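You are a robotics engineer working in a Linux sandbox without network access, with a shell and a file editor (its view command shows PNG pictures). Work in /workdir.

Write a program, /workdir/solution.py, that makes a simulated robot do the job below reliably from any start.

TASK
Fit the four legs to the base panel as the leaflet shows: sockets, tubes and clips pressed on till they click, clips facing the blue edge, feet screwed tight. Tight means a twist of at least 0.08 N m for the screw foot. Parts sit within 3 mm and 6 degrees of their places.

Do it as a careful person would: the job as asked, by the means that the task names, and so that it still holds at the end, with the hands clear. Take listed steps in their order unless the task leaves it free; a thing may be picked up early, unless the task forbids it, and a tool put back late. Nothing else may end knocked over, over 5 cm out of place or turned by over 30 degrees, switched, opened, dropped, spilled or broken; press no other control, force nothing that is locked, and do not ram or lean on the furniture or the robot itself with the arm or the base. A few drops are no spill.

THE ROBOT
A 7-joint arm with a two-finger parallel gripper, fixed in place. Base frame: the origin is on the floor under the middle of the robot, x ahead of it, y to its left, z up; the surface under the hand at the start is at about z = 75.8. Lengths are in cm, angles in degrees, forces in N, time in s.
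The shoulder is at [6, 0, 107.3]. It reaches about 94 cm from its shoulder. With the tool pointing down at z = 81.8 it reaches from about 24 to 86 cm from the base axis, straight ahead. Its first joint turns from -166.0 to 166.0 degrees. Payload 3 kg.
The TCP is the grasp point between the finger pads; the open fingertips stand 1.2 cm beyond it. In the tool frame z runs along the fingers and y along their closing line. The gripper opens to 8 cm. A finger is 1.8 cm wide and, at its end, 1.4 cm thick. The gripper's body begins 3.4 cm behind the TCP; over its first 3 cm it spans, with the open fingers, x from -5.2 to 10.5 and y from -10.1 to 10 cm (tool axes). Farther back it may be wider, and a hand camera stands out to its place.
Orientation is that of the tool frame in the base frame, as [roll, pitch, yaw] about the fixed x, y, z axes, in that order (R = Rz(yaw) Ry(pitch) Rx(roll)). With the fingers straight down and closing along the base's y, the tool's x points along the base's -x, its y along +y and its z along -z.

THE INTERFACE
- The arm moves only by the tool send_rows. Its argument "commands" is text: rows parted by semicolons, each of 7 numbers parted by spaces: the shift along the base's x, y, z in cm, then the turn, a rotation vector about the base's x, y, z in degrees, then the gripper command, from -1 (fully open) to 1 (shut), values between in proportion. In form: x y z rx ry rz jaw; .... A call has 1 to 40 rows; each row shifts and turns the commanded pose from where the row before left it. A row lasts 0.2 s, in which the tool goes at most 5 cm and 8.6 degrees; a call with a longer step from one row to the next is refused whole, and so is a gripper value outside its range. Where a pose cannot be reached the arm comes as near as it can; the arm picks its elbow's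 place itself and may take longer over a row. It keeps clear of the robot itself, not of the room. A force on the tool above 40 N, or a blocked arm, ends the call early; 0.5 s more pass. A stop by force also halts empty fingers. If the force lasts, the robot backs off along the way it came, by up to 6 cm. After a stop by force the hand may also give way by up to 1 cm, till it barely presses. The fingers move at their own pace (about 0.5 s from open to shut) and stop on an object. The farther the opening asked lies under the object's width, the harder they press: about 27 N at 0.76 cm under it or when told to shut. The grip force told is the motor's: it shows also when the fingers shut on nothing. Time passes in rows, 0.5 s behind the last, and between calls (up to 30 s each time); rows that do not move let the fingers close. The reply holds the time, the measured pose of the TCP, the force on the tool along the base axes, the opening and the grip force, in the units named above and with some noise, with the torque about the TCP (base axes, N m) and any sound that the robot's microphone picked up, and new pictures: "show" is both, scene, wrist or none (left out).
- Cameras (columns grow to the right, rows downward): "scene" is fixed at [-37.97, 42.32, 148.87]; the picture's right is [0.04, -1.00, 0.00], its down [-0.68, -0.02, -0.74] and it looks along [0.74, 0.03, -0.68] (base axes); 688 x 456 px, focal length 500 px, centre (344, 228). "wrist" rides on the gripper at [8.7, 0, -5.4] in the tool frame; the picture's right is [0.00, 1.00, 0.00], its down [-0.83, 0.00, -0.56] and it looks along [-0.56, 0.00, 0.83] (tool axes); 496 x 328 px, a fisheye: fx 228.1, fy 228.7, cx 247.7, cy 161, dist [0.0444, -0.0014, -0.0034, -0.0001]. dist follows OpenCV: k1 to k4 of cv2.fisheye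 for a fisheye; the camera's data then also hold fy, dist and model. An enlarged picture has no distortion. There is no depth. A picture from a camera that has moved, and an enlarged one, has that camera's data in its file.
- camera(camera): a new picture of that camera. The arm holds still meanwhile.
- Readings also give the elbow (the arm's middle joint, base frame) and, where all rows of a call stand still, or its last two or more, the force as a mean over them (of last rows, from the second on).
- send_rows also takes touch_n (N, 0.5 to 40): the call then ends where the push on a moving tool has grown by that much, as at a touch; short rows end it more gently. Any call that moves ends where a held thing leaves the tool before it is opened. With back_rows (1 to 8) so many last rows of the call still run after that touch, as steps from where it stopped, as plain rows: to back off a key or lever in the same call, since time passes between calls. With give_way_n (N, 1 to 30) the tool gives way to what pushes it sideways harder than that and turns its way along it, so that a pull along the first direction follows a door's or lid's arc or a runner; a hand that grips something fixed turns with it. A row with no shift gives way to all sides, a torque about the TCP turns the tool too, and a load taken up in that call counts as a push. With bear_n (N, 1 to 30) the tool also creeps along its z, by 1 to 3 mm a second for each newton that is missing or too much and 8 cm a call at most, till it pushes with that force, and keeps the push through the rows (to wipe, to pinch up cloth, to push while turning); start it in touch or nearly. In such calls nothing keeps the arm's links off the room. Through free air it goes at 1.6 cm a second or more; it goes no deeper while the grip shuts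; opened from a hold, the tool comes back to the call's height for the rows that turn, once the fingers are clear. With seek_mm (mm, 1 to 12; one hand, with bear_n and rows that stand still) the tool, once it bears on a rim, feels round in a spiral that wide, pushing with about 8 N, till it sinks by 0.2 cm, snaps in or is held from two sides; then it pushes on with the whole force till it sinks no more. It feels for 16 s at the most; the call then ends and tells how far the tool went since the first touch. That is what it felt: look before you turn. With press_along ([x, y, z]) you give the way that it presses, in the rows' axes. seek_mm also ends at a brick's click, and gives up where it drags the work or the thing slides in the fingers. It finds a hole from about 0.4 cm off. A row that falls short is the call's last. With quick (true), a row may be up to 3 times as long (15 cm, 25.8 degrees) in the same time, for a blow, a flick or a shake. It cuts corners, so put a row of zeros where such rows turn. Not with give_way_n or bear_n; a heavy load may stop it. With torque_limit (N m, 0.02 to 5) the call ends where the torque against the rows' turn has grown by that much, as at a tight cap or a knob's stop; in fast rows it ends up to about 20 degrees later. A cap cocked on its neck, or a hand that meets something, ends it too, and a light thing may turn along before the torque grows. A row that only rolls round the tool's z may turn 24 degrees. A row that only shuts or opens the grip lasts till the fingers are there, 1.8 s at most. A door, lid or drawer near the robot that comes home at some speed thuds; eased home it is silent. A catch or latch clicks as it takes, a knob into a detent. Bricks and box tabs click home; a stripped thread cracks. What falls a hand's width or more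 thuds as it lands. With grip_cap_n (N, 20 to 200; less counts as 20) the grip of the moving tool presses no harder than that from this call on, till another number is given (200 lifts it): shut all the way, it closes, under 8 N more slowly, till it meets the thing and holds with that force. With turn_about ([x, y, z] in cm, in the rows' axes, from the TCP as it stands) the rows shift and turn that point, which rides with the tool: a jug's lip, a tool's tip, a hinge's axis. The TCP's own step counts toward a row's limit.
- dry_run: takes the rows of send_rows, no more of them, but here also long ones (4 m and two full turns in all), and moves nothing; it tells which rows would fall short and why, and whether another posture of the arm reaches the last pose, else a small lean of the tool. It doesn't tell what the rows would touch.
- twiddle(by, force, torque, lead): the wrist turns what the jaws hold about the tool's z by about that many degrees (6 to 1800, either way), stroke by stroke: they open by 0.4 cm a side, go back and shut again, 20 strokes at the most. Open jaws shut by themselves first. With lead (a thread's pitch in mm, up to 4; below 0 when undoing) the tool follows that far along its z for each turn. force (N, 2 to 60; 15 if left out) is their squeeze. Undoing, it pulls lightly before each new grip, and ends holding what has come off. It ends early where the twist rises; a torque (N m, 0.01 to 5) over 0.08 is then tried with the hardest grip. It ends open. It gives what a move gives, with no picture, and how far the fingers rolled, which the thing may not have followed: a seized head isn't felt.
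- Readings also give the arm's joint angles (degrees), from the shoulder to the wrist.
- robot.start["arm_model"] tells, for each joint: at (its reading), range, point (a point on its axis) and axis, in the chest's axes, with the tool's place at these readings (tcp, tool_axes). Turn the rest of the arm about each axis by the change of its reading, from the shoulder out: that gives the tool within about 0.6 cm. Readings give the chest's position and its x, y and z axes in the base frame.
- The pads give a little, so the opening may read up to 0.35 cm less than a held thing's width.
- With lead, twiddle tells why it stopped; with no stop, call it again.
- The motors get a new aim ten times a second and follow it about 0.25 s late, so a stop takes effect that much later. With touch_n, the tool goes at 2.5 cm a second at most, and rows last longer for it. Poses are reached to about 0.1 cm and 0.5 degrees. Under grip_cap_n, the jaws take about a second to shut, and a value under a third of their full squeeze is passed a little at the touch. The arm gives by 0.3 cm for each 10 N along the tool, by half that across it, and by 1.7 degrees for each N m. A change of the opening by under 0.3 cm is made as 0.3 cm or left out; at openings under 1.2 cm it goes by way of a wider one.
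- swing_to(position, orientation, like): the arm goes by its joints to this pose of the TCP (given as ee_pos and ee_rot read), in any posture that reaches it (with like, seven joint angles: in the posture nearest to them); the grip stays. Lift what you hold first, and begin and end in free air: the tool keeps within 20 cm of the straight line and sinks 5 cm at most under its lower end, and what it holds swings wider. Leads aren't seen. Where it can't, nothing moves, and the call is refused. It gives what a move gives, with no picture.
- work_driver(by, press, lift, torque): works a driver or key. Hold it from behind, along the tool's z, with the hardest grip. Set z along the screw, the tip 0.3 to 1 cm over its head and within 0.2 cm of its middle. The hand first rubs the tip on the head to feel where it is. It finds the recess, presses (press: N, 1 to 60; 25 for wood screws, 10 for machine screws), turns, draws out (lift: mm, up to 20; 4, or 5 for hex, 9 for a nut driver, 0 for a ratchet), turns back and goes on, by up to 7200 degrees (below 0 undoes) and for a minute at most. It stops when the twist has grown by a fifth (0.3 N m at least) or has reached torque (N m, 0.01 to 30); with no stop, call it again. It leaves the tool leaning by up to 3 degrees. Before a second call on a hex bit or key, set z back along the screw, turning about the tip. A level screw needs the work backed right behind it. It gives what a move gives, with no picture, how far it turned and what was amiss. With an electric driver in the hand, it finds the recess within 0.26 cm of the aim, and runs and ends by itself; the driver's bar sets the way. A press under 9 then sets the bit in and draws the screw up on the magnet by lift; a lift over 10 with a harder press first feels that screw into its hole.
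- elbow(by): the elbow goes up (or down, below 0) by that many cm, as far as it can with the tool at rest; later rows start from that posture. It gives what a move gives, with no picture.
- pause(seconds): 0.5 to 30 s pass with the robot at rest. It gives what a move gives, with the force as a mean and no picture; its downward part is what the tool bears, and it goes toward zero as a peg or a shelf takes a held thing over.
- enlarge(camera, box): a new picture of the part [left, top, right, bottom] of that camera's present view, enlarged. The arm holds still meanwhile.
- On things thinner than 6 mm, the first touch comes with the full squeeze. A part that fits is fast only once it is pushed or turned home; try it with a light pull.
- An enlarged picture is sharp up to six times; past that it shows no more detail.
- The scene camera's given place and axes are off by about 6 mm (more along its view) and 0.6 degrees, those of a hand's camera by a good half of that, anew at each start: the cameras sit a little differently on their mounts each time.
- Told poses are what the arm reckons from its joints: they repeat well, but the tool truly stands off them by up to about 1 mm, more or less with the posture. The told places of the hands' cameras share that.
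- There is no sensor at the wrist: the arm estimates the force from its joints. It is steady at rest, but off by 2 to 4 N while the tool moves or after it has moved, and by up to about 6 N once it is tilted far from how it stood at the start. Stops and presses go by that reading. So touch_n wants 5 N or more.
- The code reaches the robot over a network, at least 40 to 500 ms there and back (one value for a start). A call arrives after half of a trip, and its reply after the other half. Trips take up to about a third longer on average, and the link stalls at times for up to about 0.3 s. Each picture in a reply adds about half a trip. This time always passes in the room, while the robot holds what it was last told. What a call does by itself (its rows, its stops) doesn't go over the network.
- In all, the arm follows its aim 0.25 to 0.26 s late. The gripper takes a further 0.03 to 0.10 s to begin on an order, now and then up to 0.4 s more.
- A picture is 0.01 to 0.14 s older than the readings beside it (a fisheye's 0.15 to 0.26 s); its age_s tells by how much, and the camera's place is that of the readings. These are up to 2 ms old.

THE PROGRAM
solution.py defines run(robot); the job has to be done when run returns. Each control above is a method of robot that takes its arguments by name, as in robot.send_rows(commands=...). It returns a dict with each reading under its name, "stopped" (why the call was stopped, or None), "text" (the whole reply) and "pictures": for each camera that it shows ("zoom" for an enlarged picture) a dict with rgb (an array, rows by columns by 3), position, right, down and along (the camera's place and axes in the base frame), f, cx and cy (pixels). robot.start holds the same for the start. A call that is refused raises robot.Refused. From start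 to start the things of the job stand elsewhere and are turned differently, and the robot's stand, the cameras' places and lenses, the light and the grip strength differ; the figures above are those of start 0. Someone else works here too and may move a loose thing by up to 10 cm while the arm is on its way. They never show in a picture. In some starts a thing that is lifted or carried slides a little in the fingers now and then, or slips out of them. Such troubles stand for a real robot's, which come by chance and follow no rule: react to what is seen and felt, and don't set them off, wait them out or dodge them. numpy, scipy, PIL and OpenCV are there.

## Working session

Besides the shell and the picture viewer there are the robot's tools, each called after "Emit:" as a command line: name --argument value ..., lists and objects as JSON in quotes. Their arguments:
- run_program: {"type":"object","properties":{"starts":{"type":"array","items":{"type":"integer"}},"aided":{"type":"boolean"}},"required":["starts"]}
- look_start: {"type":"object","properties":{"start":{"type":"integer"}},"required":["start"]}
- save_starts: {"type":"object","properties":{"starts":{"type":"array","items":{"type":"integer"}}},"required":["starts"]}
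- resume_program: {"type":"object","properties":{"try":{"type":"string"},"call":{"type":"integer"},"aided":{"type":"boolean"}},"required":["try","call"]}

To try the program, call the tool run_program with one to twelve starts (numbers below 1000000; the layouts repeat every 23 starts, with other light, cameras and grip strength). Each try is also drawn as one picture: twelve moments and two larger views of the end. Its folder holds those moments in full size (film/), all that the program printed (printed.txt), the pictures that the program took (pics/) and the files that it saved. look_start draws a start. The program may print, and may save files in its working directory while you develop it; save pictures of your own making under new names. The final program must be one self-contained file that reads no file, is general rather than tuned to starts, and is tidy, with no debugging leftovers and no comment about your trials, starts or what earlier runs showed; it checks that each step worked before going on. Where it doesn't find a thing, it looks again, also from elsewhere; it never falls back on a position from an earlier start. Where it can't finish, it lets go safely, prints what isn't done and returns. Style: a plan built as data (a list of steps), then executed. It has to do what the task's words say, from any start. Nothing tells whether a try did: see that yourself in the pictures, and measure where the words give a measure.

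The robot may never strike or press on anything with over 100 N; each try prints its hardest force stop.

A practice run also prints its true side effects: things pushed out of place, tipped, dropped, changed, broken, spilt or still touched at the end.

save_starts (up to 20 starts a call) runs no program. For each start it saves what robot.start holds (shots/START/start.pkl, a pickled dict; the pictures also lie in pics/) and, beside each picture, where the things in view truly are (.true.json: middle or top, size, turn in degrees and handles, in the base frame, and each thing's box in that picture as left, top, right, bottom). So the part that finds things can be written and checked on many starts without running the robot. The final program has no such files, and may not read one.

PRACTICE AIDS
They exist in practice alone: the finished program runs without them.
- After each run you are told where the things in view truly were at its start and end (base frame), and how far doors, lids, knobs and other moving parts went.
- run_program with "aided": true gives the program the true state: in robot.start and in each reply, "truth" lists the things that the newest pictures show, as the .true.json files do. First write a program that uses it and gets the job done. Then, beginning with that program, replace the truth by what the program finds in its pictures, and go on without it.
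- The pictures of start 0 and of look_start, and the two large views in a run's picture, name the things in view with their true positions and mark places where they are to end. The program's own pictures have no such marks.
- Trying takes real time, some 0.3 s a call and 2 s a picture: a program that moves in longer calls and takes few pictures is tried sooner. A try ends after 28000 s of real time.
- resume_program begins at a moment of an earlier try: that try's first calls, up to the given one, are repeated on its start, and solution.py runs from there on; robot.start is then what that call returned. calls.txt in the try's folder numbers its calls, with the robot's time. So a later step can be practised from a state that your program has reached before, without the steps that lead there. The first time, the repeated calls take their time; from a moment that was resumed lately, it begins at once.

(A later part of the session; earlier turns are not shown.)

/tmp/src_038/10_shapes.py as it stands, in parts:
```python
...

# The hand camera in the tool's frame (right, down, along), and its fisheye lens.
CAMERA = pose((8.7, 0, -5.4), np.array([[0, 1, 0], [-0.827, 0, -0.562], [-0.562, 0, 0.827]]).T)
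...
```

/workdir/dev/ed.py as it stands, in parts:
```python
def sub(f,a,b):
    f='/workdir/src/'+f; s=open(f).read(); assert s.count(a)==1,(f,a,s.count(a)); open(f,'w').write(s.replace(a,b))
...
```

```bash
cd /workdir; python - <<'E'
exec(open('/workdir/dev/ed.py').read())
sub('10_shapes.py',"# The hand camera in the tool's frame (right, down, along), and its fisheye lens.","# The hand camera in the tool's frame (right, down, along).")
E
dev/mk clean; wc solution.py; grep -n -i -E "open\(|pickle|truth|dbg|debug|trial|start [0-9]|os\.|environ|imwrite|\.save" solution.py; sed -n 1,620p solution.py
```

```text
  2380  14063 119226 solution.py
"""Fits four legs (socket, tube, clip, screw foot) to a base panel.

The hand camera is calibrated on the panel's holes, the table is surveyed, and a list of steps is
worked off. Each step looks at its part, plans a grip, measures the part in the hand, fits it and
checks the result. Lengths are in cm, forces in N, angles in degrees; poses are 4 x 4 matrices.
"""
import heapq
import itertools
import math
from collections.abc import Callable
from contextlib import suppress
from dataclasses import dataclass, replace
from functools import cached_property, lru_cache

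import cv2
import numpy as np
from scipy.ndimage import minimum_filter
from scipy.optimize import least_squares
from scipy.sparse.csgraph import dijkstra
from scipy.spatial import cKDTree
from scipy.spatial.transform import Rotation

TABLE_Z = 74.0
PANEL_Z = 75.8
X, Y, Z = np.eye(3)

# Panel frame: origin on its top, amid the legs; x leads away from the blue edge.
LEG_PLACES = np.array([[8.2, 15.0, 0], [8.2, -15.0, 0], [-8.2, 15.0, 0], [-8.2, -15.0, 0]])
PEG_PLACES = np.array([[a, b, 0] for a in (-1.6, 1.6) for b in (-1.6, 1.6)])
HOLE_PLACES = (LEG_PLACES[:, None] + PEG_PLACES).reshape(-1, 3)


class Trouble(Exception):
    """An action did not work out; the step may be tried again."""
    weight = 1


class DeadEnd(Trouble):
    """A long search has come to nothing; it uses up more of a step's tries."""
    weight = 3


class Refusal(Trouble):
    """The robot would not make a move."""


# A picture or a layout that defeats the arithmetic counts as trouble, too.
SETBACKS = (Trouble, ArithmeticError, LookupError, ValueError, cv2.error)


# ---------------------------------------------------------------- geometry

def unit(v):
    v = np.asarray(v, float)
    return v / np.maximum(np.linalg.norm(v, axis=-1, keepdims=True), 1e-12)


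def pose(position=(0, 0, 0), rotation=None):
    result = np.eye(4)
    result[:3, 3] = position
    if rotation is not None:
        result[:3, :3] = rotation
    return result


def shift(x=0.0, y=0.0, z=0.0):
    return pose((x, y, z))


def turn(axis, degrees):
    return pose(rotation=Rotation.from_rotvec(unit(axis) * math.radians(degrees)).as_matrix())


def twist(vector):
    """The pose for a shift and a rotation vector (radians)."""
    return pose(vector[:3], Rotation.from_rotvec(vector[3:6]).as_matrix())


def frame(position, z_axis, x_hint):
    z_axis = unit(z_axis)
    y_axis = unit(np.cross(z_axis, x_hint))
    return pose(position, np.column_stack([np.cross(y_axis, z_axis), y_axis, z_axis]))


def inverse(matrix):
    return np.linalg.inv(matrix)


def apply(matrix, points):
    return np.asarray(points, float) @ np.swapaxes(matrix[..., :3, :3], -1, -2) + (
        matrix[:3, 3] if matrix.ndim == 2 else matrix[..., None, :3, 3])


def moved(matrix, offset):
    result = np.array(matrix)
    result[..., :3, 3] += offset
    return result


def heading(degrees):
    return np.array([math.cos(math.radians(degrees)), math.sin(math.radians(degrees)), 0.0])


def bearing(vector):
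    return math.degrees(math.atan2(vector[1], vector[0]))


def angle_between(a, b):
    return np.degrees(np.arccos(np.clip(np.sum(unit(a) * unit(b), axis=-1), -1, 1)))


def roll_pitch_yaw(matrix):
    yaw = bearing(matrix[:3, 0])
    rest = turn(Z, -yaw) @ matrix
    return [bearing([rest[1, 1], -rest[1, 2]]), bearing([rest[0, 0], -rest[2, 0]]), yaw]


def difference(start, end):
    """Shift and rotation vector (degrees, base axes) that lead from one pose to another."""
    rotation = Rotation.from_matrix(end[:3, :3] @ start[:3, :3].T)
    return end[:3, 3] - start[:3, 3], np.degrees(rotation.as_rotvec())


# ---------------------------------------------------------------- shapes

class Solid:
    """A box, or a cylinder about its z, less any hollows."""

    def __init__(self, low, high, is_round=False, hollows=(), at=None):
        low, high = np.array(low, float), np.array(high, float)
        self.pose = (np.eye(4) if at is None else at) @ pose((low + high) / 2)
        self.back = inverse(self.pose)
        self.half, self.is_round, self.hollows = (high - low) / 2, is_round, hollows

    def distance(self, points):
        local = np.abs(apply(self.back, points))
        if self.is_round:
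            gaps = [np.hypot(local[..., 0], local[..., 1]) - self.half[0], local[..., 2] - self.half[2]]
        else:
            gaps = [local[..., axis] - self.half[axis] for axis in range(3)]
        distance = np.sqrt(sum(np.maximum(gap, 0) ** 2 for gap in gaps))
        distance += np.minimum(np.maximum.reduce(gaps), 0)
        for hollow in self.hollows:
            distance = np.maximum(distance, -hollow.distance(points))
        return distance

    def span(self, eye, rays):
        """How far along each ray the outer form is entered and left."""
        start, way = apply(self.back, eye), rays @ self.pose[:3, :3]
        way = np.where(np.abs(way) < 1e-9, 1e-9, way)
        first, second = (-self.half - start) / way, (self.half - start) / way
        enter, leave = np.minimum(first, second), np.maximum(first, second)
        if not self.is_round:
            return enter.max(-1), leave.min(-1)
        square = (way[..., :2] ** 2).sum(-1)
        middle = -(way[..., :2] @ start[:2]) / square
        root = middle ** 2 - (start[:2] @ start[:2] - self.half[0] ** 2) / square
        reach = np.where(root > 0, np.sqrt(np.abs(root)), -1e6)
        return np.maximum(middle - reach, enter[..., 2]), np.minimum(middle + reach, leave[..., 2])

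    def hit(self, eye, rays):
        enter, leave = self.span(eye, rays)
        gaps = [hollow.span(eye, rays) for hollow in self.hollows]
        for gap_start, gap_end in gaps * len(gaps):
            enter = np.where((gap_start <= enter) & (enter < gap_end), gap_end, enter)
        return np.where((enter < leave) & (leave > 0), enter, np.inf)

    def skin(self, spacing):
        """Points all over the surface."""
        ticks = [np.linspace(-h, h, int(np.ceil(2 * h / spacing)) + 1) for h in self.half]
        points = np.stack(np.meshgrid(*ticks, indexing="ij"), -1).reshape(-1, 3)
        points = points[(np.abs(points) > self.half - 1e-6).any(1)]
        if self.is_round:
            points[:, :2] = unit(points[:, :2]) * np.abs(points[:, :2]).max(1, keepdims=True)
        points = apply(self.pose, points)
        return points[self.distance(points) < 0.01]


def cylinder(radius, bottom, top, hollows=(), at=None):
    return Solid((-radius, -radius, bottom), (radius, radius, top), True, hollows, at)


def rim(radius, z, at=(0, 0, 0), arc=(0, 360), spacing=0.3):
    """Points and tangents along a level circle."""
    count = max(8, int(math.radians(arc[1] - arc[0]) * radius / spacing))
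    angles = np.radians(arc[0] + (arc[1] - arc[0]) * (np.arange(count) + 0.5) / count)
    c, s, zero = np.cos(angles), np.sin(angles), np.zeros(count)
    return np.column_stack([radius * c + at[0], radius * s + at[1], zero + z, -s, c, zero])


def line(start, end, spacing=0.3):
    start, end = np.array(start, float), np.array(end, float)
    count = max(2, int(np.linalg.norm(end - start) / spacing))
    points = start + (end - start) * ((np.arange(count) + 1) / (count + 1))[:, None]
    return np.hstack([points, np.tile(unit(end - start), (count, 1))])


def box_edges(low, high, spacing=0.3):
    corners = list(itertools.product(*zip(low, high)))
    return [line(a, b, spacing) for a, b in itertools.combinations(corners, 2)
            if sum(p != q for p, q in zip(a, b)) == 1]


class Shape:
    """Solids for clearance and sight, with the edges and round flanks that pictures show."""

    def __init__(self, name, solids, edges=(), flanks=(), shade="any"):
        self.name, self.solids, self.flanks, self.shade = name, solids, flanks, shade
        self.edges = np.vstack(edges) if len(edges) else np.zeros((0, 6))
        corners = np.vstack([apply(solid.pose, solid.half * list(itertools.product((-1, 1), repeat=3)))
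                             for solid in solids])
        self.bounds = Solid(corners.min(0), corners.max(0))
        self.middle = self.bounds.pose[:3, 3]

    def distance(self, points):
        return np.minimum.reduce([solid.distance(points) for solid in self.solids])

    def hit(self, eye, rays):
        return np.minimum.reduce([solid.hit(eye, rays) for solid in self.solids])

    @cached_property
    def skin(self):
        return np.vstack([solid.skin(0.6) for solid in self.solids])


SOCKET_HEIGHT, PEG_LENGTH, SOCKET_FLOOR = 3.9, 1.1, 1.5
TUBE_LENGTH, TUBE_RADIUS = 11.5, 1.55
CLIP_HEIGHT = 2.4
FOOT_HEIGHT, STEM_LENGTH = 5.2, 2.6
BLOCK_HEIGHT = 3.2

SOCKET = Shape(
    "socket",
    [Solid((-2.8, -2.8, PEG_LENGTH), (2.8, 2.8, SOCKET_FLOOR)),
     cylinder(2.05, SOCKET_FLOOR, SOCKET_HEIGHT, [cylinder(1.63, 1.0, 4.5), cylinder(1.8, 3.65, 4.5)])]
    + [cylinder(0.38, 0, PEG_LENGTH, at=pose(place)) for place in PEG_PLACES]
    + [Solid((2.0, -0.11, SOCKET_FLOOR), (2.5, 0.11, 3.0), at=turn(Z, a)) for a in (45, 135, 225, 315)],
    box_edges((-2.78, -2.78, 1.17), (2.78, 2.78, 1.46))
    + [rim(2.04, SOCKET_HEIGHT), rim(1.8, SOCKET_HEIGHT), rim(1.63, 3.6, spacing=0.6)],
    [(2.04, SOCKET_FLOOR, SOCKET_HEIGHT)], "grey")

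# The tube's threaded mouth is on top.
TUBE = Shape(
    "tube",
    [cylinder(TUBE_RADIUS, 0, TUBE_LENGTH, [cylinder(1.07, 8, 12), cylinder(1.23, TUBE_LENGTH - 0.16, 12)])],
    [rim(1.53, 0.05), rim(1.545, TUBE_LENGTH - 0.04), rim(1.07, TUBE_LENGTH - 0.16), rim(1.23, TUBE_LENGTH)],
    [(1.535, 0, TUBE_LENGTH)], "black")

# The clip's gap opens along its x; the plate is on the other side. Its bore is chamfered below.
CLIP = Shape(
    "clip",
    [cylinder(2.04, 0, CLIP_HEIGHT, [cylinder(1.64, -1, 3), Solid((0, -0.93, -1), (3, 0.93, 3))]),
     Solid((-3.0, -2.3, 0), (-2.6, 2.3, CLIP_HEIGHT)), Solid((-2.6, -0.69, 0.3), (-1.9, 0.69, 2.1))],
    box_edges((-2.98, -2.28, 0.03), (-2.62, 2.28, 2.37))
    + [rim(radius, z, arc=(31, 329)) for radius in (1.64, 2.04) for z in (0, CLIP_HEIGHT)]
    + [line((1.42, side * 0.82, z), (1.77, side * 1.02, z), 0.12) for side in (-1, 1) for z in (0, CLIP_HEIGHT)],
    [(2.04, 0, CLIP_HEIGHT)], "white")

FOOT = Shape(
    "foot",
    [cylinder(0.85, 0, 0.25), cylinder(1.0, 0.25, STEM_LENGTH), cylinder(1.58, STEM_LENGTH, 4.0),
     cylinder(2.65, 4.0, FOOT_HEIGHT - 0.05)],
    [rim(0.85, 0.03), rim(1.58, STEM_LENGTH + 0.03), rim(2.65, 4.0), rim(2.65, FOOT_HEIGHT - 0.1)],
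    [(1.0, 0.3, STEM_LENGTH), (1.58, STEM_LENGTH, 4.0), (2.65, 4.0, FOOT_HEIGHT)], "black")

# The turns that leave a part as it was.
SYMMETRIES = {shape: [turn(Z, spin) for spin in range(0, 360, step)]
              for shape, step in ((SOCKET, 90), (TUBE, 10), (CLIP, 360), (FOOT, 10))}

BLOCK = Shape(
    "block", [Solid((-14, -3.3, 0), (14, 3.3, BLOCK_HEIGHT))],
    box_edges((-14, -3.3, 0), (14, 3.3, BLOCK_HEIGHT), 0.6), shade="wood")

PANEL = Shape(
    "panel",
    [Solid((-14.3, -20, -1.8), (13.2, 20, 0)), Solid((-17.3, -1.5, -1.8), (-13.3, 1.5, 0.9))]
    + [Solid((12.1, y - 1.5, -1.8), (16.3, y + 1.5, 0.9)) for y in (-6.1, 6.1)])

HOLES = Shape("holes", [Solid((-4, -4, -1), (4, 4, 0))], [rim(0.41, 0, place, spacing=0.15) for place in PEG_PLACES])

# The leaflet leans back on its stand; its lower edge and its view from above make it out.
LEAN = shift(z=0.5) @ turn(Y, 30)
LEAFLET = Shape(
    "leaflet", [Solid((0, -21.2, 0), (0.3, 21.2, 30.2), at=LEAN), Solid((0, -21.2, 0), (19, 21.2, 0.4)),
                Solid((7, -21.2, 0), (19, 21.2, 10))],
    [line(apply(LEAN, (0, *start)), apply(LEAN, (0, *end)), spacing) for start, end, spacing in (
        ((-6.3, 2.1), (-19.0, 2.1), 0.4), ((-6.3, 10.85), (-19.0, 10.85), 0.4), ((-6.3, 2.1), (-6.3, 10.85), 0.4),
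        ((-19.0, 2.1), (-19.0, 10.85), 0.4), ((-21.0, 0.1), (21.0, 0.1), 1.0))])

# The room in the panel's frame: the table's top and what lies behind and beside it.
TABLE_X, TABLE_Y = (-21.0, 54.0), (-65.0, 65.0)
BRINK = 12.0   # a part that falls this near to the table's edge may well go over it
OVER_TABLE = Shape("table", [Solid((TABLE_X[0], TABLE_Y[0], -100), (TABLE_X[1], TABLE_Y[1], 100))])
WALLS = Shape("walls", [Solid((55, -150, -80), (80, 150, 150)), Solid((-150, -110, -80), (80, -74, 150))])


@dataclass(frozen=True)
class Seat:
    """Where a kind of part ends: heights are those of its base."""
    home: float     # over the panel's top
    rise: float     # over home, where it is well clear of its host
    entered: float  # over home, where it has found its way in
    host: Shape


SEATS = {SOCKET: Seat(-1.05, 2.8, 0.8, HOLES), TUBE: Seat(0.55, 4.1, 0.85, SOCKET),
         CLIP: Seat(2.9, 10.9, 0.85, TUBE), FOOT: Seat(9.3, 4.4, 1.4, TUBE)}


@dataclass(frozen=True)
class Mark:
    """What tells one end of a part from the other: a step in brightness between two pairs of rings."""
    z: float
    rings: tuple
    contrast: float


# The tube's mouth and the clip's chamfer.
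MARKS = {TUBE: Mark(TUBE_LENGTH, (0.6, 0.8, 1.1, 1.2), 0.33),
         CLIP: Mark(0.0, (1.72, 1.77, 1.9, 1.95), 0.085)}


def turned_over(shape):
    """The turn that swaps a part's ends."""
    return shift(z=2 * shape.middle[2]) @ turn(X, 180)


# The hand in the tool's frame, with room to spare and as the camera sees it. A finger's y counts from its pad.
FINGER = [((-0.9, 0, -0.9), (0.9, 1.5, 1.2)), ((-1.0, 0.4, -1.7), (1.0, 2.0, -0.9)),
          ((-1.1, 0.8, -3.4), (1.1, 2.6, -1.7))]
HAND_BODY = [
    Solid((-2.1, -10.1, -6.0), (2.1, 10.1, -3.4)), Solid((-3.0, -10.2, -11.5), (3.0, 10.2, -6.0)),
    Solid((-5.2, -2.2, -8.8), (-2.7, 2.2, -4.2)), Solid((7.5, -1.5, -8.3), (11.1, 1.5, -4.4)),
    Solid((3.0, -0.7, -10.3), (7.5, 0.7, -6.3)), Solid((-3.5, -9.1, -16.0), (3.5, 0, -10.0)),
    cylinder(4.6, -14.0, -10.0), cylinder(5.0, -28.0, -14.0)]
SEEN_FINGER = [((-0.9, 0, -0.7), (0.9, 1.4, 0.95)), ((-1.0, 0.8, -1.7), (1.0, 2.2, -0.7)),
               ((-1.05, 1.15, -3.5), (1.05, 2.7, -1.7))]
SEEN_BODY = [Solid((-1.7, -10.1, -6.0), (1.7, 10.1, -3.45))]


def fingers(opening, boxes):
    return [Solid(*box, at=turn(Z, side) @ shift(y=opening / 2)) for side in (0, 180) for box in boxes]


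# The hand camera in the tool's frame (right, down, along).
CAMERA = pose((8.7, 0, -5.4), np.array([[0, 1, 0], [-0.827, 0, -0.562], [-0.562, 0, 0.827]]).T)


@dataclass(eq=False)
class Thing:
    shape: Shape
    pose: np.ndarray
    score: float = 1.0
    fitted: bool = False
    ends_known: bool = False
    failures: int = 0

    @property
    def middle(self):
        return apply(self.pose, self.shape.middle)

    @property
    def base(self):
        """The height of its lowest point."""
        return apply(self.pose, self.shape.skin)[:, 2].min()

    @property
    def stands_tall(self):
        return self.shape in (TUBE, FOOT) and self.pose[2, 2] > 0.9

    def distance(self, points):
        return self.shape.distance(apply(inverse(self.pose), points))

    def hit(self, eye, rays):
        return self.shape.hit(apply(inverse(self.pose), eye), rays @ self.pose[:3, :3])


# ---------------------------------------------------------------- pictures

class View:
    """One picture with its camera. `mount` corrects the told place of the camera."""

    def __init__(self, picture, mount=None, tool=None, opening=8.0):
        self.rgb = np.asarray(picture["rgb"])
        self.told = pose(picture["position"], np.column_stack(
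            [picture["right"], picture["down"], picture["along"]]))
        self.focal = float(picture["f"])
        self.centre = np.array([picture["cx"], picture["cy"]], float) - 0.3
        self.tool, self.opening = tool, opening
        self.set_mount(np.eye(4) if mount is None else mount)
        smooth = cv2.GaussianBlur(self.rgb.astype(np.float32), (0, 0), 0.8)
        self.grey, self.log_rgb = smooth.mean(-1), np.log(smooth + 12.0)

    def set_mount(self, mount):
        self.camera = self.told @ mount
        self.eye = self.camera[:3, 3]

    def project(self, points):
        local = (points - self.eye) @ self.camera[:3, :3]
        return self.focal * local[..., :2] / np.maximum(local[..., 2:], 1e-3) + self.centre

    def depth(self, points):
        return (points - self.eye) @ self.camera[:3, 2]

    def on_level(self, pixels, z):
        """Where the rays through these pixels meet the level z."""
        flat = (np.atleast_2d(pixels) - self.centre) / self.focal
        rays = np.column_stack([flat, np.ones(len(flat))]) @ self.camera[:3, :3].T
        return self.eye + rays * ((z - self.eye[2]) / np.minimum(rays[:, 2], -1e-3))[:, None]

    def inside(self, pixels, border=3):
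        rows, columns = self.rgb.shape[:2]
        return ((pixels > border) & (pixels < [columns - 1 - border, rows - 1 - border])).all(-1)

    @cached_property
    def hand_depth(self):
        """The depth of the hand at each pixel; infinite where it is not in the picture."""
        rows, columns = self.rgb.shape[:2]
        pixels = np.stack(np.meshgrid(np.arange(2, columns + 2, 4), np.arange(2, rows + 2, 4)), -1)
        rays = np.dstack([(pixels - self.centre) / self.focal, np.ones(pixels.shape[:2])]) @ self.camera[:3, :3].T
        hand = Thing(Shape("hand", fingers(self.opening, SEEN_FINGER) + SEEN_BODY), self.tool)
        depth = minimum_filter(hand.hit(self.eye, rays), 2 * int(self.focal / 600 + 1) + 1)
        return depth.repeat(4, 0).repeat(4, 1)[:rows, :columns].astype(np.float32)

    def shows(self, points):
        pixels, depth = self.project(points), self.depth(points)
        inside = self.inside(pixels) & (depth > 1)
        columns, rows = np.moveaxis(np.where(inside[..., None], pixels, 0).astype(int), -1, 0)
        return inside & (depth < self.hand_depth[rows, columns] - 0.1)

    @cached_property
    def gradient(self):
        """The slope of brightness or warmth at sharp edges; soft shadows are left out."""
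        best = np.zeros(self.rgb.shape[:2] + (2,), np.float32)
        for image in (self.log_rgb[..., 0], 0.8 * cv2.GaussianBlur(warmth(self.log_rgb), (0, 0), 0.7)):
            fine = np.dstack([cv2.Scharr(image, -1, 1, 0), cv2.Scharr(image, -1, 0, 1)]) / 32
            soft = cv2.GaussianBlur(fine, (0, 0), 3.0)
            share = ((fine - soft) * fine).sum(-1) / ((fine ** 2).sum(-1) + 1e-9)
            fine *= np.clip(1.8 * share, 0, 1)[..., None]
            best = np.where(((fine ** 2).sum(-1) > (best ** 2).sum(-1))[..., None], fine, best)
        return best

    @cached_property
    def faint(self):
        """The slope at which an edge counts by half."""
        return 0.006 + 4 * float(np.median(np.linalg.norm(self.gradient, axis=-1)))

    @cached_property
    def neutral(self):
        """The warmth of the bare table."""
        light = self.log_rgb[::4, ::4, 2]
        return float(np.percentile(warmth(self.log_rgb[::4, ::4])[light > np.percentile(light, 75)], 30))

    def strength(self, slope):
        return slope ** 2 / (slope ** 2 + self.faint ** 2)

    @cached_property
    def edge_maps(self):
        """Nearness to edges, for 16 directions from dark to light and then for 8 of either sense."""
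        size = np.linalg.norm(self.gradient, axis=-1) + 1e-9
        strength = self.strength(size) * np.isinf(self.hand_depth)
        maps = []
        for degrees in np.arange(16) * 22.5:
            along = np.maximum(self.gradient @ heading(degrees)[:2].astype(np.float32) / size, 0)
            edges = (255 * strength * np.clip(9 * along - 7.7, 0, 1)).astype(np.uint8)
            maps.append(cv2.GaussianBlur(cv2.dilate(edges, np.ones((2, 2))), (0, 0), 0.9))
        return np.array(maps + [np.maximum(maps[index], maps[index + 8]) for index in range(8)])


def sample(image, pixels):
    """Bilinear samples of an image at an array (rows, columns, 2) of places."""
    return cv2.remap(image, np.asarray(pixels, np.float32), None, cv2.INTER_LINEAR,
                     borderMode=cv2.BORDER_REPLICATE)


class Grid:
    """A level map; its rows run along the x of `origin` and its columns along the y."""

    def __init__(self, origin, x_range, y_range, step):
        self.origin, self.step = origin, step
        self.xs, self.ys = np.arange(*x_range, step), np.arange(*y_range, step)
        self.local = np.stack(np.meshgrid(self.xs, self.ys, [0.0], indexing="ij"), -1)[:, :, 0]

    def points(self, z):
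        points = apply(self.origin, self.local)
        points[..., 2] = z
        return points

    def place(self, row, column, z):
        return np.append(apply(self.origin, self.local[row, column])[:2], z)


def warmth(log_rgb):
    """High on wood, low on blue and whatever the brightness."""
    return log_rgb[..., 0] - log_rgb[..., 2]


def correlate(image, kernel):
    return cv2.filter2D(image.astype(np.float32), -1, kernel.astype(np.float32),
                        borderType=cv2.BORDER_CONSTANT)


def kernel_axes(radius, step, degrees=0.0):
    """Coordinates along and across a heading for the cells of a square kernel."""
    ticks = np.arange(-round(radius / step), round(radius / step) + 1) * step
    x, y = np.meshgrid(ticks, ticks, indexing="ij")
    c, s, _ = heading(degrees)
    return c * x + s * y, c * y - s * x


def averaging(mask):
    return mask / max(mask.sum(), 1)


def guess_panel(view):
    """Rough pose of the panel, a wooden oblong with a blue edge, and how well it matches."""
    grid = Grid(np.eye(4), (-50, 110), (-100, 110), 0.5)
    points = grid.points(PANEL_Z)
    pixels = view.project(points)
    seen = view.inside(pixels) & (view.depth(points) > 5)
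    colour = sample(view.log_rgb, pixels)
    reach = np.hypot(points[..., 0], points[..., 1])
    near = seen & (reach > 35) & (reach < 90)
    if near.sum() < 500:
        return None, 0.0
    tone, light = warmth(colour), colour.mean(-1)
    neutral = np.percentile(tone[near & (light > np.percentile(light[near], 60))], 30)
    wood = np.clip((tone - neutral - 0.2) / 0.2, 0, 1) * seen
    blue = np.clip((neutral - tone - 0.15) / 0.2, 0, 1) * seen
    best = (None, 0.0)
    for degrees in range(-180, 180, 4):
        u, v = kernel_axes(29, grid.step, degrees)
        top = (abs(u) < 13) & (abs(v) < 19.5)
        border = (abs(u + 0.5) < 17.5) & (abs(v) < 23.5) & ((abs(u + 0.5) > 14.5) | (abs(v) > 21))
        edge = (abs(u + 14) < 1.0) & (abs(v) < 20)
        score = correlate(wood, averaging(top) - averaging(border)) + correlate(blue, averaging(edge))
        score[(reach < 30) | (reach > 90)] = 0
        row, column = np.unravel_index(score.argmax(), score.shape)
        if score[row, column] > best[1]:
            best = (pose(grid.place(row, column, PANEL_Z)) @ turn(Z, degrees), float(score[row, column]))
    return best


def dark_dots(view):
    """Middles (pixels) of the small dark spots on wood."""
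    size = max(9, int(view.focal * 2.4 / (view.eye[2] - PANEL_Z)) | 1)
    around = cv2.medianBlur(view.rgb, size).astype(np.float32) + 1
    ratio = view.rgb[..., 0] / around[..., 0]
    spots = (ratio < 0.62) & (around[..., 0] > 1.3 * around[..., 2])
    count, labels, stats, _ = cv2.connectedComponentsWithStats(spots.astype(np.uint8))
    dots = []
    for label in range(1, count):
        if 4 < stats[label, cv2.CC_STAT_AREA] < 0.3 * size * size:
            rows, columns = np.nonzero(cv2.dilate((labels == label).astype(np.uint8), np.ones((3, 3))))
            weight = np.clip((0.85 - ratio[rows, columns]) / 0.3, 0, 1)
            dots.append([np.average(columns, weights=weight), np.average(rows, weights=weight)])
    return np.array(dots).reshape(-1, 2)


def best_shift(dots, holes, farthest):
    """The shift that lays the most holes on dots, and about how many these are."""
    shifts = np.vstack([np.zeros(3), (dots[:, None] - holes).reshape(-1, 3)])
    shifts = shifts[np.linalg.norm(shifts, axis=1) <= farthest]
    misses = cKDTree(dots).query(holes + shifts[:, None])[0]
    votes = np.clip(1.2 - misses / 0.6, 0, 1).sum(1) - 0.05 * np.linalg.norm(shifts, axis=1)
    return shifts[votes.argmax()], votes.max()


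def match_holes(view, guess):
    """The panel pose near a guess that explains the most dark dots as holes, and about their number."""
    pixels = dark_dots(view)
    best = (guess, 0.0)
    for depth in np.arange(-2, 2.1, 0.5) if len(pixels) >= 6 else ():
        dots = view.on_level(pixels, PANEL_Z + depth) - depth * Z
        for degrees in np.arange(-12, 12.1, 1.0):
            turned = guess @ turn(Z, degrees)
            offset, votes = best_shift(dots, apply(turned, HOLE_PLACES), 8)
            if votes > best[1]:
                best = (moved(turned, offset), votes)
    return best


def calibrate(views, panel):
    """Camera mount and panel pose from the holes in several views, the residual and the views that served."""
    dots = [dark_dots(view) for view in views]
    state = np.zeros(10)

    def place(values):
        for view in views:
            view.set_mount(twist(values[:6]))
        return panel @ twist([*values[6:9], 0, 0, values[9]])

    def residuals(values, pairs):
        holes = apply(place(values), HOLE_PLACES)
        errors = [(view.project(holes[index]) - pixels).ravel() for view, index, pixels in pairs]
        return np.concatenate(errors + [values[:3] * 0.3, values[3:6] * 15, values[8:9] * 40])

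    for slack, gate in ((3.0, 0.8), (1.5, 0.6), (0, 0.4), (0, 0.2)):
        holes = apply(place(state), HOLE_PLACES)
        pairs = []
        for view, pixels in zip(views, dots):
            if len(pixels):
                level = view.on_level(pixels, holes[0, 2])
                offset, votes = best_shift(level, holes, slack)
                distance, nearest = cKDTree(level).query(holes + offset)
                if votes > 3.2 or not slack:
                    pairs.append((view, np.nonzero(distance < gate)[0], pixels[nearest[distance < gate]]))
        solution = least_squares(residuals, state, loss="soft_l1", f_scale=0.3, args=(pairs,))
        state = solution.x
    used = sum(len(index) >= 5 for _, index, _ in pairs)
    return twist(state[:6]), place(state), float(np.std(solution.fun)), used


# ---------------------------------------------------------------- fitting shapes to pictures

def outline(shape, eye):
    """The edge points seen from `eye` (part's frame), their tangents, and which are its contour.

    At a contour point the cross product of sight line and tangent points off the part.
    """
```

```bash
cd /workdir; cp solution.py /tmp/solution_clean_039.py; md5sum solution.py; df -h /workdir | tail -1
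```

```text
a91412d317a6c955cfc3f1d1d3875c42  solution.py
/dev/vda        252G   11G   72G  13% /
```

Emit:
run_program --starts '[85,86,87,88,89,90,91]'

```text
start 85: the program ran to its end; ended at 1343 s after 590 calls; force stops 0; side effects: none; picture: runs/039_start85/film.png
truly, at the start (base frame, cm): leg socket middle [41.2, 32.8, 75.9], turned 90.0 degrees; leg socket middle [62.8, -14.8, 75.9], turned -145.0 degrees; leg socket middle [75.6, 48.3, 75.9], turned 116.0 degrees; leg socket middle [74.9, 1.3, 75.9], turned 173.0 degrees; leg tube middle [72.1, 22.1, 75.6], turned -84.0 degrees; leg tube middle [79.9, -19.7, 75.6], turned -104.0 degrees; leg tube middle [81.9, 37.5, 75.6], turned 138.0 degrees; leg tube middle [72.2, -13.9, 75.6], turned -64.0 degrees; kickboard clip middle [72.1, 37.9, 75.2], turned -11.0 degrees; kickboard clip middle [53.0, -40.1, 75.2], turned 23.0 degrees; screw foot middle [54.0, 48.4, 77.2], turned 141.0 degrees; screw foot middle [52.0, -16.9, 76.6], turned -56.0 degrees; screw foot middle [42.1, 58.7, 76.6], turned 5.0 degrees; screw foot middle [45.4, -41.3, 76.6], turned 3.0 degrees
truly, at the end (base frame, cm): leg socket middle [63.2, 25.0, 76.7], turned 180.0 degrees; leg socket middle [46.8, 25.0, 76.7], turned 180.0 degrees; leg socket middle [46.8, -5.0, 76.7], turned -90.0 degrees; leg socket middle [63.2, -5.0, 76.7], turned 90.0 degrees; leg tube middle [63.2, 25.0, 82.1], turned -60.0 degrees; leg tube middle [46.8, 25.0, 82.1], turned 90.0 degrees; leg tube middle [46.8, -5.0, 82.1], turned -88.0 degrees; leg tube middle [63.2, -5.0, 82.1], turned -70.0 degrees; kickboard clip middle [46.2, 25.0, 79.9], turned -91.0 degrees; kickboard clip middle [46.2, -5.0, 79.9], turned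 -89.0 degrees; screw foot middle [46.8, -5.0, 87.7], turned -166.0 degrees; screw foot middle [63.3, -5.0, 87.7], turned 78.0 degrees; screw foot middle [46.8, 25.0, 87.7], turned 19.0 degrees; screw foot middle [63.2, 24.9, 87.7], turned 57.0 degrees
All four legs are fitted.

start 86: the program ran to its end; ended at 1389 s after 610 calls; force stops 0; side effects: none; picture: runs/039_start86/film.png
truly, at the start (base frame, cm): leg socket middle [39.2, 35.6, 75.9], turned 102.0 degrees; leg socket middle [51.6, -14.9, 75.9], turned -21.0 degrees; leg socket middle [59.3, 38.6, 75.9], turned -149.0 degrees; leg socket middle [76.3, -11.7, 75.9], turned -149.0 degrees; leg tube middle [53.4, 32.5, 75.5], turned 97.0 degrees; leg tube middle [39.5, -11.6, 75.6], turned -12.0 degrees; leg tube middle [36.0, 46.0, 75.6], turned 86.0 degrees; leg tube middle [37.7, -18.3, 75.6], turned 36.0 degrees; kickboard clip middle [74.7, 22.3, 75.2], turned -14.0 degrees; kickboard clip middle [74.2, 7.7, 75.2], turned -166.0 degrees; screw foot middle [47.0, 60.2, 76.6], turned 109.0 degrees; screw foot middle [50.0, -40.5, 76.6], turned 46.0 degrees; screw foot middle [37.8, 26.6, 76.6], turned 115.0 degrees; screw foot middle [62.7, -19.8, 76.6], turned -14.0 degrees; drilled block middle [52.5, -28.5, 75.6], turned -90.0 degrees
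truly, at the end (base frame, cm): leg socket middle [63.2, -5.0, 76.7], turned -90.0 degrees; leg socket middle [46.8, 25.0, 76.7], turned 90.0 degrees; leg socket middle [46.8, -5.0, 76.7], turned -90.0 degrees; leg socket middle [63.2, 25.0, 76.7], turned -90.0 degrees; leg tube middle [63.2, 25.0, 82.1], turned 22.0 degrees; leg tube middle [46.8, -5.0, 82.1], turned 59.0 degrees; leg tube middle [46.8, 25.0, 82.1], turned 47.0 degrees; leg tube middle [63.2, -5.0, 82.1], turned -120.0 degrees; kickboard clip middle [46.2, 25.0, 79.9], turned -90.0 degrees; kickboard clip middle [46.2, -5.0, 79.9], turned -89.0 degrees; screw foot middle [63.3, -5.0, 87.7], turned 143.0 degrees; screw foot middle [63.3, 25.0, 87.7], turned -110.0 degrees; screw foot middle [46.9, -5.0, 87.7], turned -134.0 degrees; screw foot middle [46.8, 25.1, 87.7], turned 140.0 degrees
press on the front left tube: the tube is not where it was
All four legs are fitted.

start 87: the program ran to its end; ended at 1281 s after 593 calls; force stops 0; side effects: none; picture: runs/039_start87/film.png
truly, at the start (base frame, cm): leg socket middle [43.6, 35.0, 75.9], turned 175.0 degrees; leg socket middle [35.3, -24.8, 75.9], turned 71.0 degrees; leg socket middle [56.8, 33.1, 75.9], turned 41.0 degrees; leg socket middle [47.0, -24.6, 75.9], turned 41.0 degrees; leg tube middle [68.0, 44.7, 75.6], turned 72.0 degrees; leg tube middle [76.6, -34.1, 75.6], turned -82.0 degrees; leg tube middle [31.2, 42.2, 75.6], turned -84.0 degrees; leg tube middle [79.7, -19.1, 75.6], turned -16.0 degrees; kickboard clip middle [68.9, 13.5, 75.2], turned -34.0 degrees; kickboard clip middle [62.9, -22.3, 75.2], turned 13.0 degrees; screw foot middle [51.1, 55.7, 76.6], turned 135.0 degrees; screw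 foot middle [38.0, -39.0, 76.6], turned -112.0 degrees; screw foot middle [66.4, 29.3, 76.6], turned -21.0 degrees; screw foot middle [48.7, -41.8, 76.6], turned 81.0 degrees; drilled block middle [47.5, -33.5, 75.6], turned -90.0 degrees; leaflet middle [86.0, 10.5, 87.3], turned -84.0 degrees
truly, at the end (base frame, cm): leg socket middle [41.8, 20.0, 76.7], turned 90.0 degrees; leg socket middle [41.8, -10.0, 76.7], turned 180.0 degrees; leg socket middle [58.2, -10.0, 76.7], turned 180.0 degrees; leg socket middle [58.2, 20.0, 76.7], turned -90.0 degrees; leg tube middle [58.2, 20.0, 82.1], turned 81.0 degrees; leg tube middle [41.8, -10.0, 82.1], turned -60.0 degrees; leg tube middle [41.8, 20.0, 82.1], turned 60.0 degrees; leg tube middle [58.2, -10.0, 82.1], turned -61.0 degrees; kickboard clip middle [41.2, -10.0, 79.9], turned -89.0 degrees; kickboard clip middle [41.2, 20.0, 79.9], turned -90.0 degrees; screw foot middle [58.2, -10.0, 87.7], turned -30.0 degrees; screw foot middle [41.8, -10.0, 87.7], turned 48.0 degrees; screw foot middle [58.2, 20.1, 87.7], turned 99.0 degrees; screw foot middle [41.8, 20.0, 87.7], turned 145.0 degrees; leaflet middle [86.0, 10.5, 87.3], turned -84.0 degrees
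All four legs are fitted.

start 88: the program ran to its end; ended at 1607 s after 691 calls; force stops 0; side effects: none; picture: runs/039_start88/film.png
truly, at the start (base frame, cm): leg socket middle [72.0, 15.0, 75.9], turned -61.0 degrees; leg socket middle [52.2, -55.4, 75.9], turned -172.0 degrees; leg socket middle [60.4, 23.2, 75.9], turned -43.0 degrees; leg socket middle [73.3, -19.7, 75.9], turned 100.0 degrees; leg tube middle [65.9, 36.2, 75.6], turned 19.0 degrees; leg tube middle [39.2, -31.2, 75.5], turned 0.0 degrees; leg tube middle [50.6, 45.7, 75.6], turned -150.0 degrees; leg tube middle [72.4, -36.2, 75.6], turned -152.0 degrees; kickboard clip middle [71.5, 1.4, 75.2], turned 165.0 degrees; kickboard clip middle [59.1, -28.8, 75.2], turned -6.0 degrees; screw foot middle [47.5, 18.6, 76.6], turned 53.0 degrees; screw foot middle [33.4, -17.1, 76.6], turned -105.0 degrees; screw foot middle [38.1, 46.4, 76.6], turned -81.0 degrees; screw foot middle [48.5, -28.2, 76.6], turned 15.0 degrees; drilled block middle [47.5, -43.5, 75.6], turned -90.0 degrees
truly, at the end (base frame, cm): leg socket middle [41.8, 10.0, 76.7], turned -90.0 degrees; leg socket middle [58.2, 10.0, 76.7], turned 90.0 degrees; leg socket middle [58.2, -20.0, 76.7], turned 90.0 degrees; leg socket middle [41.8, -20.0, 76.7], turned 90.0 degrees; leg tube middle [58.2, 10.0, 82.1], turned -23.0 degrees; leg tube middle [41.8, -20.0, 82.1], turned -47.0 degrees; leg tube middle [58.2, -19.9, 82.1], turned -97.0 degrees; leg tube middle [41.8, 10.0, 82.1], turned 131.0 degrees; kickboard clip middle [41.2, 10.0, 79.9], turned -90.0 degrees; kickboard clip middle [41.2, -20.0, 79.9], turned -90.0 degrees; screw foot middle [58.2, 10.0, 87.7], turned -94.0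 degrees; screw foot middle [41.8, 10.0, 87.7], turned -33.0 degrees; screw foot middle [41.8, -20.0, 87.7], turned 98.0 degrees; screw foot middle [58.2, -19.9, 87.7], turned -15.0 degrees
press on the rear right tube: the hand ran into something
press on the rear right tube: the hand ran into something
put in the rear left foot: the part slipped out of the fingers
All four legs are fitted.

start 89: the program ran to its end; ended at 1234 s after 598 calls; force stops 0; side effects: none; picture: runs/039_start89/film.png
truly, at the start (base frame, cm): leg socket middle [1.5, 49.8, 75.9], turned -47.0 degrees; leg socket middle [41.2, 20.8, 75.9], turned -46.0 degrees; leg socket middle [35.3, 65.0, 75.9], turned 164.0 degrees; leg socket middle [48.9, 48.6, 75.9], turned 156.0 degrees; leg tube middle [9.5, 57.1, 75.6], turned 61.0 degrees; leg tube middle [48.4, 17.9, 75.6], turned 40.0 degrees; leg tube middle [22.6, 69.7, 75.6], turned -161.0 degrees; leg tube middle [71.9, 20.3, 75.6], turned 32.0 degrees; kickboard clip middle [20.7, 81.5, 75.2], turned -75.0 degrees; kickboard clip middle [68.0, 44.2, 75.2], turned 111.0 degrees; screw foot middle [14.9, 72.6, 76.6], turned 134.0 degrees; screw foot middle [46.2, 29.9, 76.6], turned 4.0 degrees; screw foot middle [6.5, 39.3, 76.6], turned 16.0 degrees; screw foot middle [63.0, 4.9, 76.6], turned 88.0 degrees; leaflet middle [53.3, 71.2, 87.3], turned -44.0 degrees; drilled block middle [53.7, 13.4, 75.6], turned -45.0 degrees
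truly, at the end (base frame, cm): leg socket middle [33.1, 26.0, 76.7], turned -45.0 degrees; leg socket middle [44.7, 37.6, 76.7], turned 135.0 degrees; leg socket middle [23.5, 58.8, 76.7], turned -45.0 degrees; leg socket middle [11.9, 47.2, 76.7], turned -135.0 degrees; leg tube middle [11.8, 47.3, 82.1], turned 105.0 degrees; leg tube middle [44.7, 37.6, 82.1], turned -39.0 degrees; leg tube middle [23.5, 58.9, 82.1], turned -15.0 degrees; leg tube middle [33.1, 26.1, 82.1], turned -15.0 degrees; kickboard clip middle [32.7, 25.6, 79.9], turned -44.0 degrees; kickboard clip middle [11.4, 46.8, 79.9], turned -45.0 degrees; screw foot middle [44.7, 37.5, 87.7], turned -96.0 degrees; screw foot middle [33.1, 26.1, 87.7], turned 83.0 degrees; screw foot middle [11.8, 47.3, 87.7], turned -175.0 degrees; screw foot middle [23.4, 58.9, 87.7], turned 45.0 degrees
All four legs are fitted.

start 90: the program ran to its end; ended at 1408 s after 624 calls; force stops 1, the hardest at 40 N; side effects: none; picture: runs/039_start90/film.png
truly, at the start (base frame, cm): leg socket middle [36.6, 63.3, 75.9], turned 22.0 degrees; leg socket middle [58.3, 6.7, 75.9], turned -75.0 degrees; leg socket middle [24.0, 50.7, 75.9], turned 37.0 degrees; leg socket middle [72.3, 21.4, 75.9], turned -47.0 degrees; leg tube middle [46.5, 69.7, 75.6], turned -1.0 degrees; leg tube middle [55.8, -4.6, 75.6], turned -69.0 degrees; leg tube middle [17.8, 40.3, 75.6], turned -140.0 degrees; leg tube middle [68.9, 38.6, 75.6], turned 159.0 degrees; kickboard clip middle [57.6, 50.4, 75.2], turned 23.0 degrees; kickboard clip middle [90.3, 11.8, 75.2], turned 156.0 degrees; screw foot middle [13.4, 70.2, 75.9], turned -152.0 degrees; screw foot middle [44.1, 8.6, 76.6], turned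 83.0 degrees; screw foot middle [33.6, 74.1, 76.6], turned 161.0 degrees; screw foot middle [72.5, -11.1, 75.9], turned 113.0 degrees; drilled block middle [14.5, 61.4, 75.6], turned -40.0 degrees
truly, at the end (base frame, cm): leg socket middle [50.8, 15.4, 76.7], turned 45.0 degrees; leg socket middle [41.2, 48.2, 76.7], turned 135.0 degrees; leg socket middle [62.4, 27.0, 76.7], turned -45.0 degrees; leg socket middle [29.6, 36.6, 76.7], turned -45.0 degrees; leg tube middle [41.1, 48.2, 82.1], turned -15.0 degrees; leg tube middle [50.8, 15.4, 82.1], turned -16.0 degrees; leg tube middle [29.5, 36.6, 82.1], turned 105.0 degrees; leg tube middle [62.3, 27.0, 82.1], turned -45.0 degrees; kickboard clip middle [29.1, 36.2, 79.9], turned -45.0 degrees; kickboard clip middle [50.3, 15.0, 79.9], turned -44.0 degrees; screw foot middle [50.8, 15.4, 87.7], turned 132.0 degrees; screw foot middle [62.3, 27.0, 87.7], turned 151.0 degrees; screw foot middle [41.1, 48.3, 87.7], turned 150.0 degrees; screw foot middle [29.5, 36.6, 87.7], turned 58.0 degrees
press on the front left socket: the part slipped out of the fingers
put in the front left foot: the part slipped out of the fingers
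put in the front right foot: the part slipped out of the fingers
All four legs are fitted.

start 91: the program ran to its end; ended at 1409 s after 643 calls; force stops 0; side effects: none; picture: runs/039_start91/film.png
truly, at the start (base frame, cm): leg socket middle [16.6, 51.5, 75.9], turned -17.0 degrees; leg socket middle [57.0, 15.9, 75.9], turned 100.0 degrees; leg socket middle [32.3, 66.7, 75.9], turned -73.0 degrees; leg socket middle [68.2, 20.5, 75.9], turned 9.0 degrees; leg tube middle [27.1, 56.0, 75.6], turned 3.0 degrees; leg tube middle [73.3, 31.9, 75.6], turned 20.0 degrees; leg tube middle [8.5, 64.8, 75.6], turned 36.0 degrees; leg tube middle [68.7, 49.0, 75.6], turned 117.0 degrees; kickboard clip middle [49.7, 69.3, 75.2], turned -37.0 degrees; kickboard clip middle [68.9, 4.4, 75.2], turned -134.0 degrees; screw foot middle [19.6, 84.5, 76.6], turned 24.0 degrees; screw foot middle [75.2, -0.5, 76.6], turned -1.0 degrees; screw foot middle [11.0, 76.0, 76.6], turned 149.0 degrees; screw foot middle [87.8, 26.6, 77.2], turned 135.0 degrees; drilled block middle [20.5, 67.9, 75.6], turned -45.0 degrees
truly, at the end (base frame, cm): leg socket middle [65.9, 37.6, 76.7], turned 135.0 degrees; leg socket middle [33.1, 47.2, 76.7], turned 45.0 degrees; leg socket middle [54.3, 26.0, 76.7], turned 135.0 degrees; leg socket middle [44.7, 58.8, 76.7], turned 45.0 degrees; leg tube middle [44.7, 58.8, 82.1], turned 145.0 degrees; leg tube middle [65.9, 37.6, 82.1], turned 125.0 degrees; leg tube middle [54.3, 26.0, 82.1], turned -47.0 degrees; leg tube middle [33.1, 47.2, 82.1], turned 102.0 degrees; kickboard clip middle [53.9, 25.6, 79.9], turned -45.0 degrees; kickboard clip middle [32.7, 46.8, 79.9], turned -45.0 degrees; screw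 foot middle [33.2, 47.1, 87.7], turned -166.0 degrees; screw foot middle [44.7, 58.7, 87.7], turned -13.0 degrees; screw foot middle [65.9, 37.6, 87.7], turned -71.0 degrees; screw foot middle [54.4, 25.9, 87.7], turned -35.0 degrees; leaflet middle [72.9, 67.8, 87.3], turned -46.0 degrees
press on the rear right tube: the tube is not where it was
All four legs are fitted.
```

```bash
cd /workdir; ls runs/039_start88 | head; cat runs/039_start88/printed.txt; head -c 1500 runs/039_start88/calls.txt; echo; grep -n -i -E "stop" runs/039_start90/calls.txt | cut -c1-220 | head -50
```

```text
calls.txt
film
film.png
pics
printed.txt
solution.py
press on the rear right tube: the hand ran into something
press on the rear right tube: the hand ran into something
put in the rear left foot: the part slipped out of the fingers
All four legs are fitted.
1 0.2 s camera
2 4.3 s swing_to
3 6.1 s send_rows
4 6.5 s enlarge
5 9.9 s swing_to
6 10.9 s send_rows
7 11.4 s enlarge
8 14.5 s swing_to
9 17.2 s swing_to
10 18.3 s send_rows
11 18.7 s enlarge
12 22.9 s swing_to
13 26.9 s swing_to
14 27.9 s send_rows
15 28.3 s enlarge
16 30.8 s swing_to
17 33.3 s swing_to
18 34.3 s send_rows
19 34.7 s enlarge
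20 37.5 s swing_to
21 38.6 s send_rows
22 39.0 s enlarge
23 41.8 s swing_to
24 44.2 s swing_to
25 45.3 s send_rows
26 45.7 s enlarge
27 48.1 s swing_to
28 49.2 s send_rows
29 49.6 s enlarge
30 52.0 s swing_to
31 53.0 s send_rows
32 53.4 s enlarge
33 56.7 s swing_to
34 57.8 s send_rows
35 58.1 s enlarge
36 60.0 s swing_to
37 62.4 s swing_to
38 63.5 s send_rows
39 63.8 s enlarge
40 66.2 s swing_to
41 68.1 s send_rows
42 68.5 s enlarge
43 71.6 s swing_to
44 73.4 s send_rows
45 73.8 s enlarge
46 76.3 s swing_to
47 77.4 s send_rows
48 77.8 s enlarge
49 109.3 s send_rows
50 111.5 s swing_to
51 113.0 s send_rows
52 113.4 s enlarge
53 115.1 s send_rows
54 118.8 s send_rows
55 120.3 s send_rows
56 122.1 s send_rows
57 124.2 s send_rows
58 127.4 s swing_to
59 130.3 s swing_to
60 131.8 s send_rows
61 132.2 s enlarge
62 134.6 s send_rows
63 136.1 s send_rows
64 138.4 s send_rows
65 139.9 s send_rows
66 141.4 s send_rows
67 142.9 s send_rows
68 144.4 s send_rows
69 145.8 s send_rows
70 147.3 s send_rows
71 148.8 s send_rows
72 150.3 s send_rows
73 152.4 s send_rows
74 153.5 s send_rows
75 154.8 s send_rows
76 157.1 s send_rows
77 157.4 s enlarge
78 1
```

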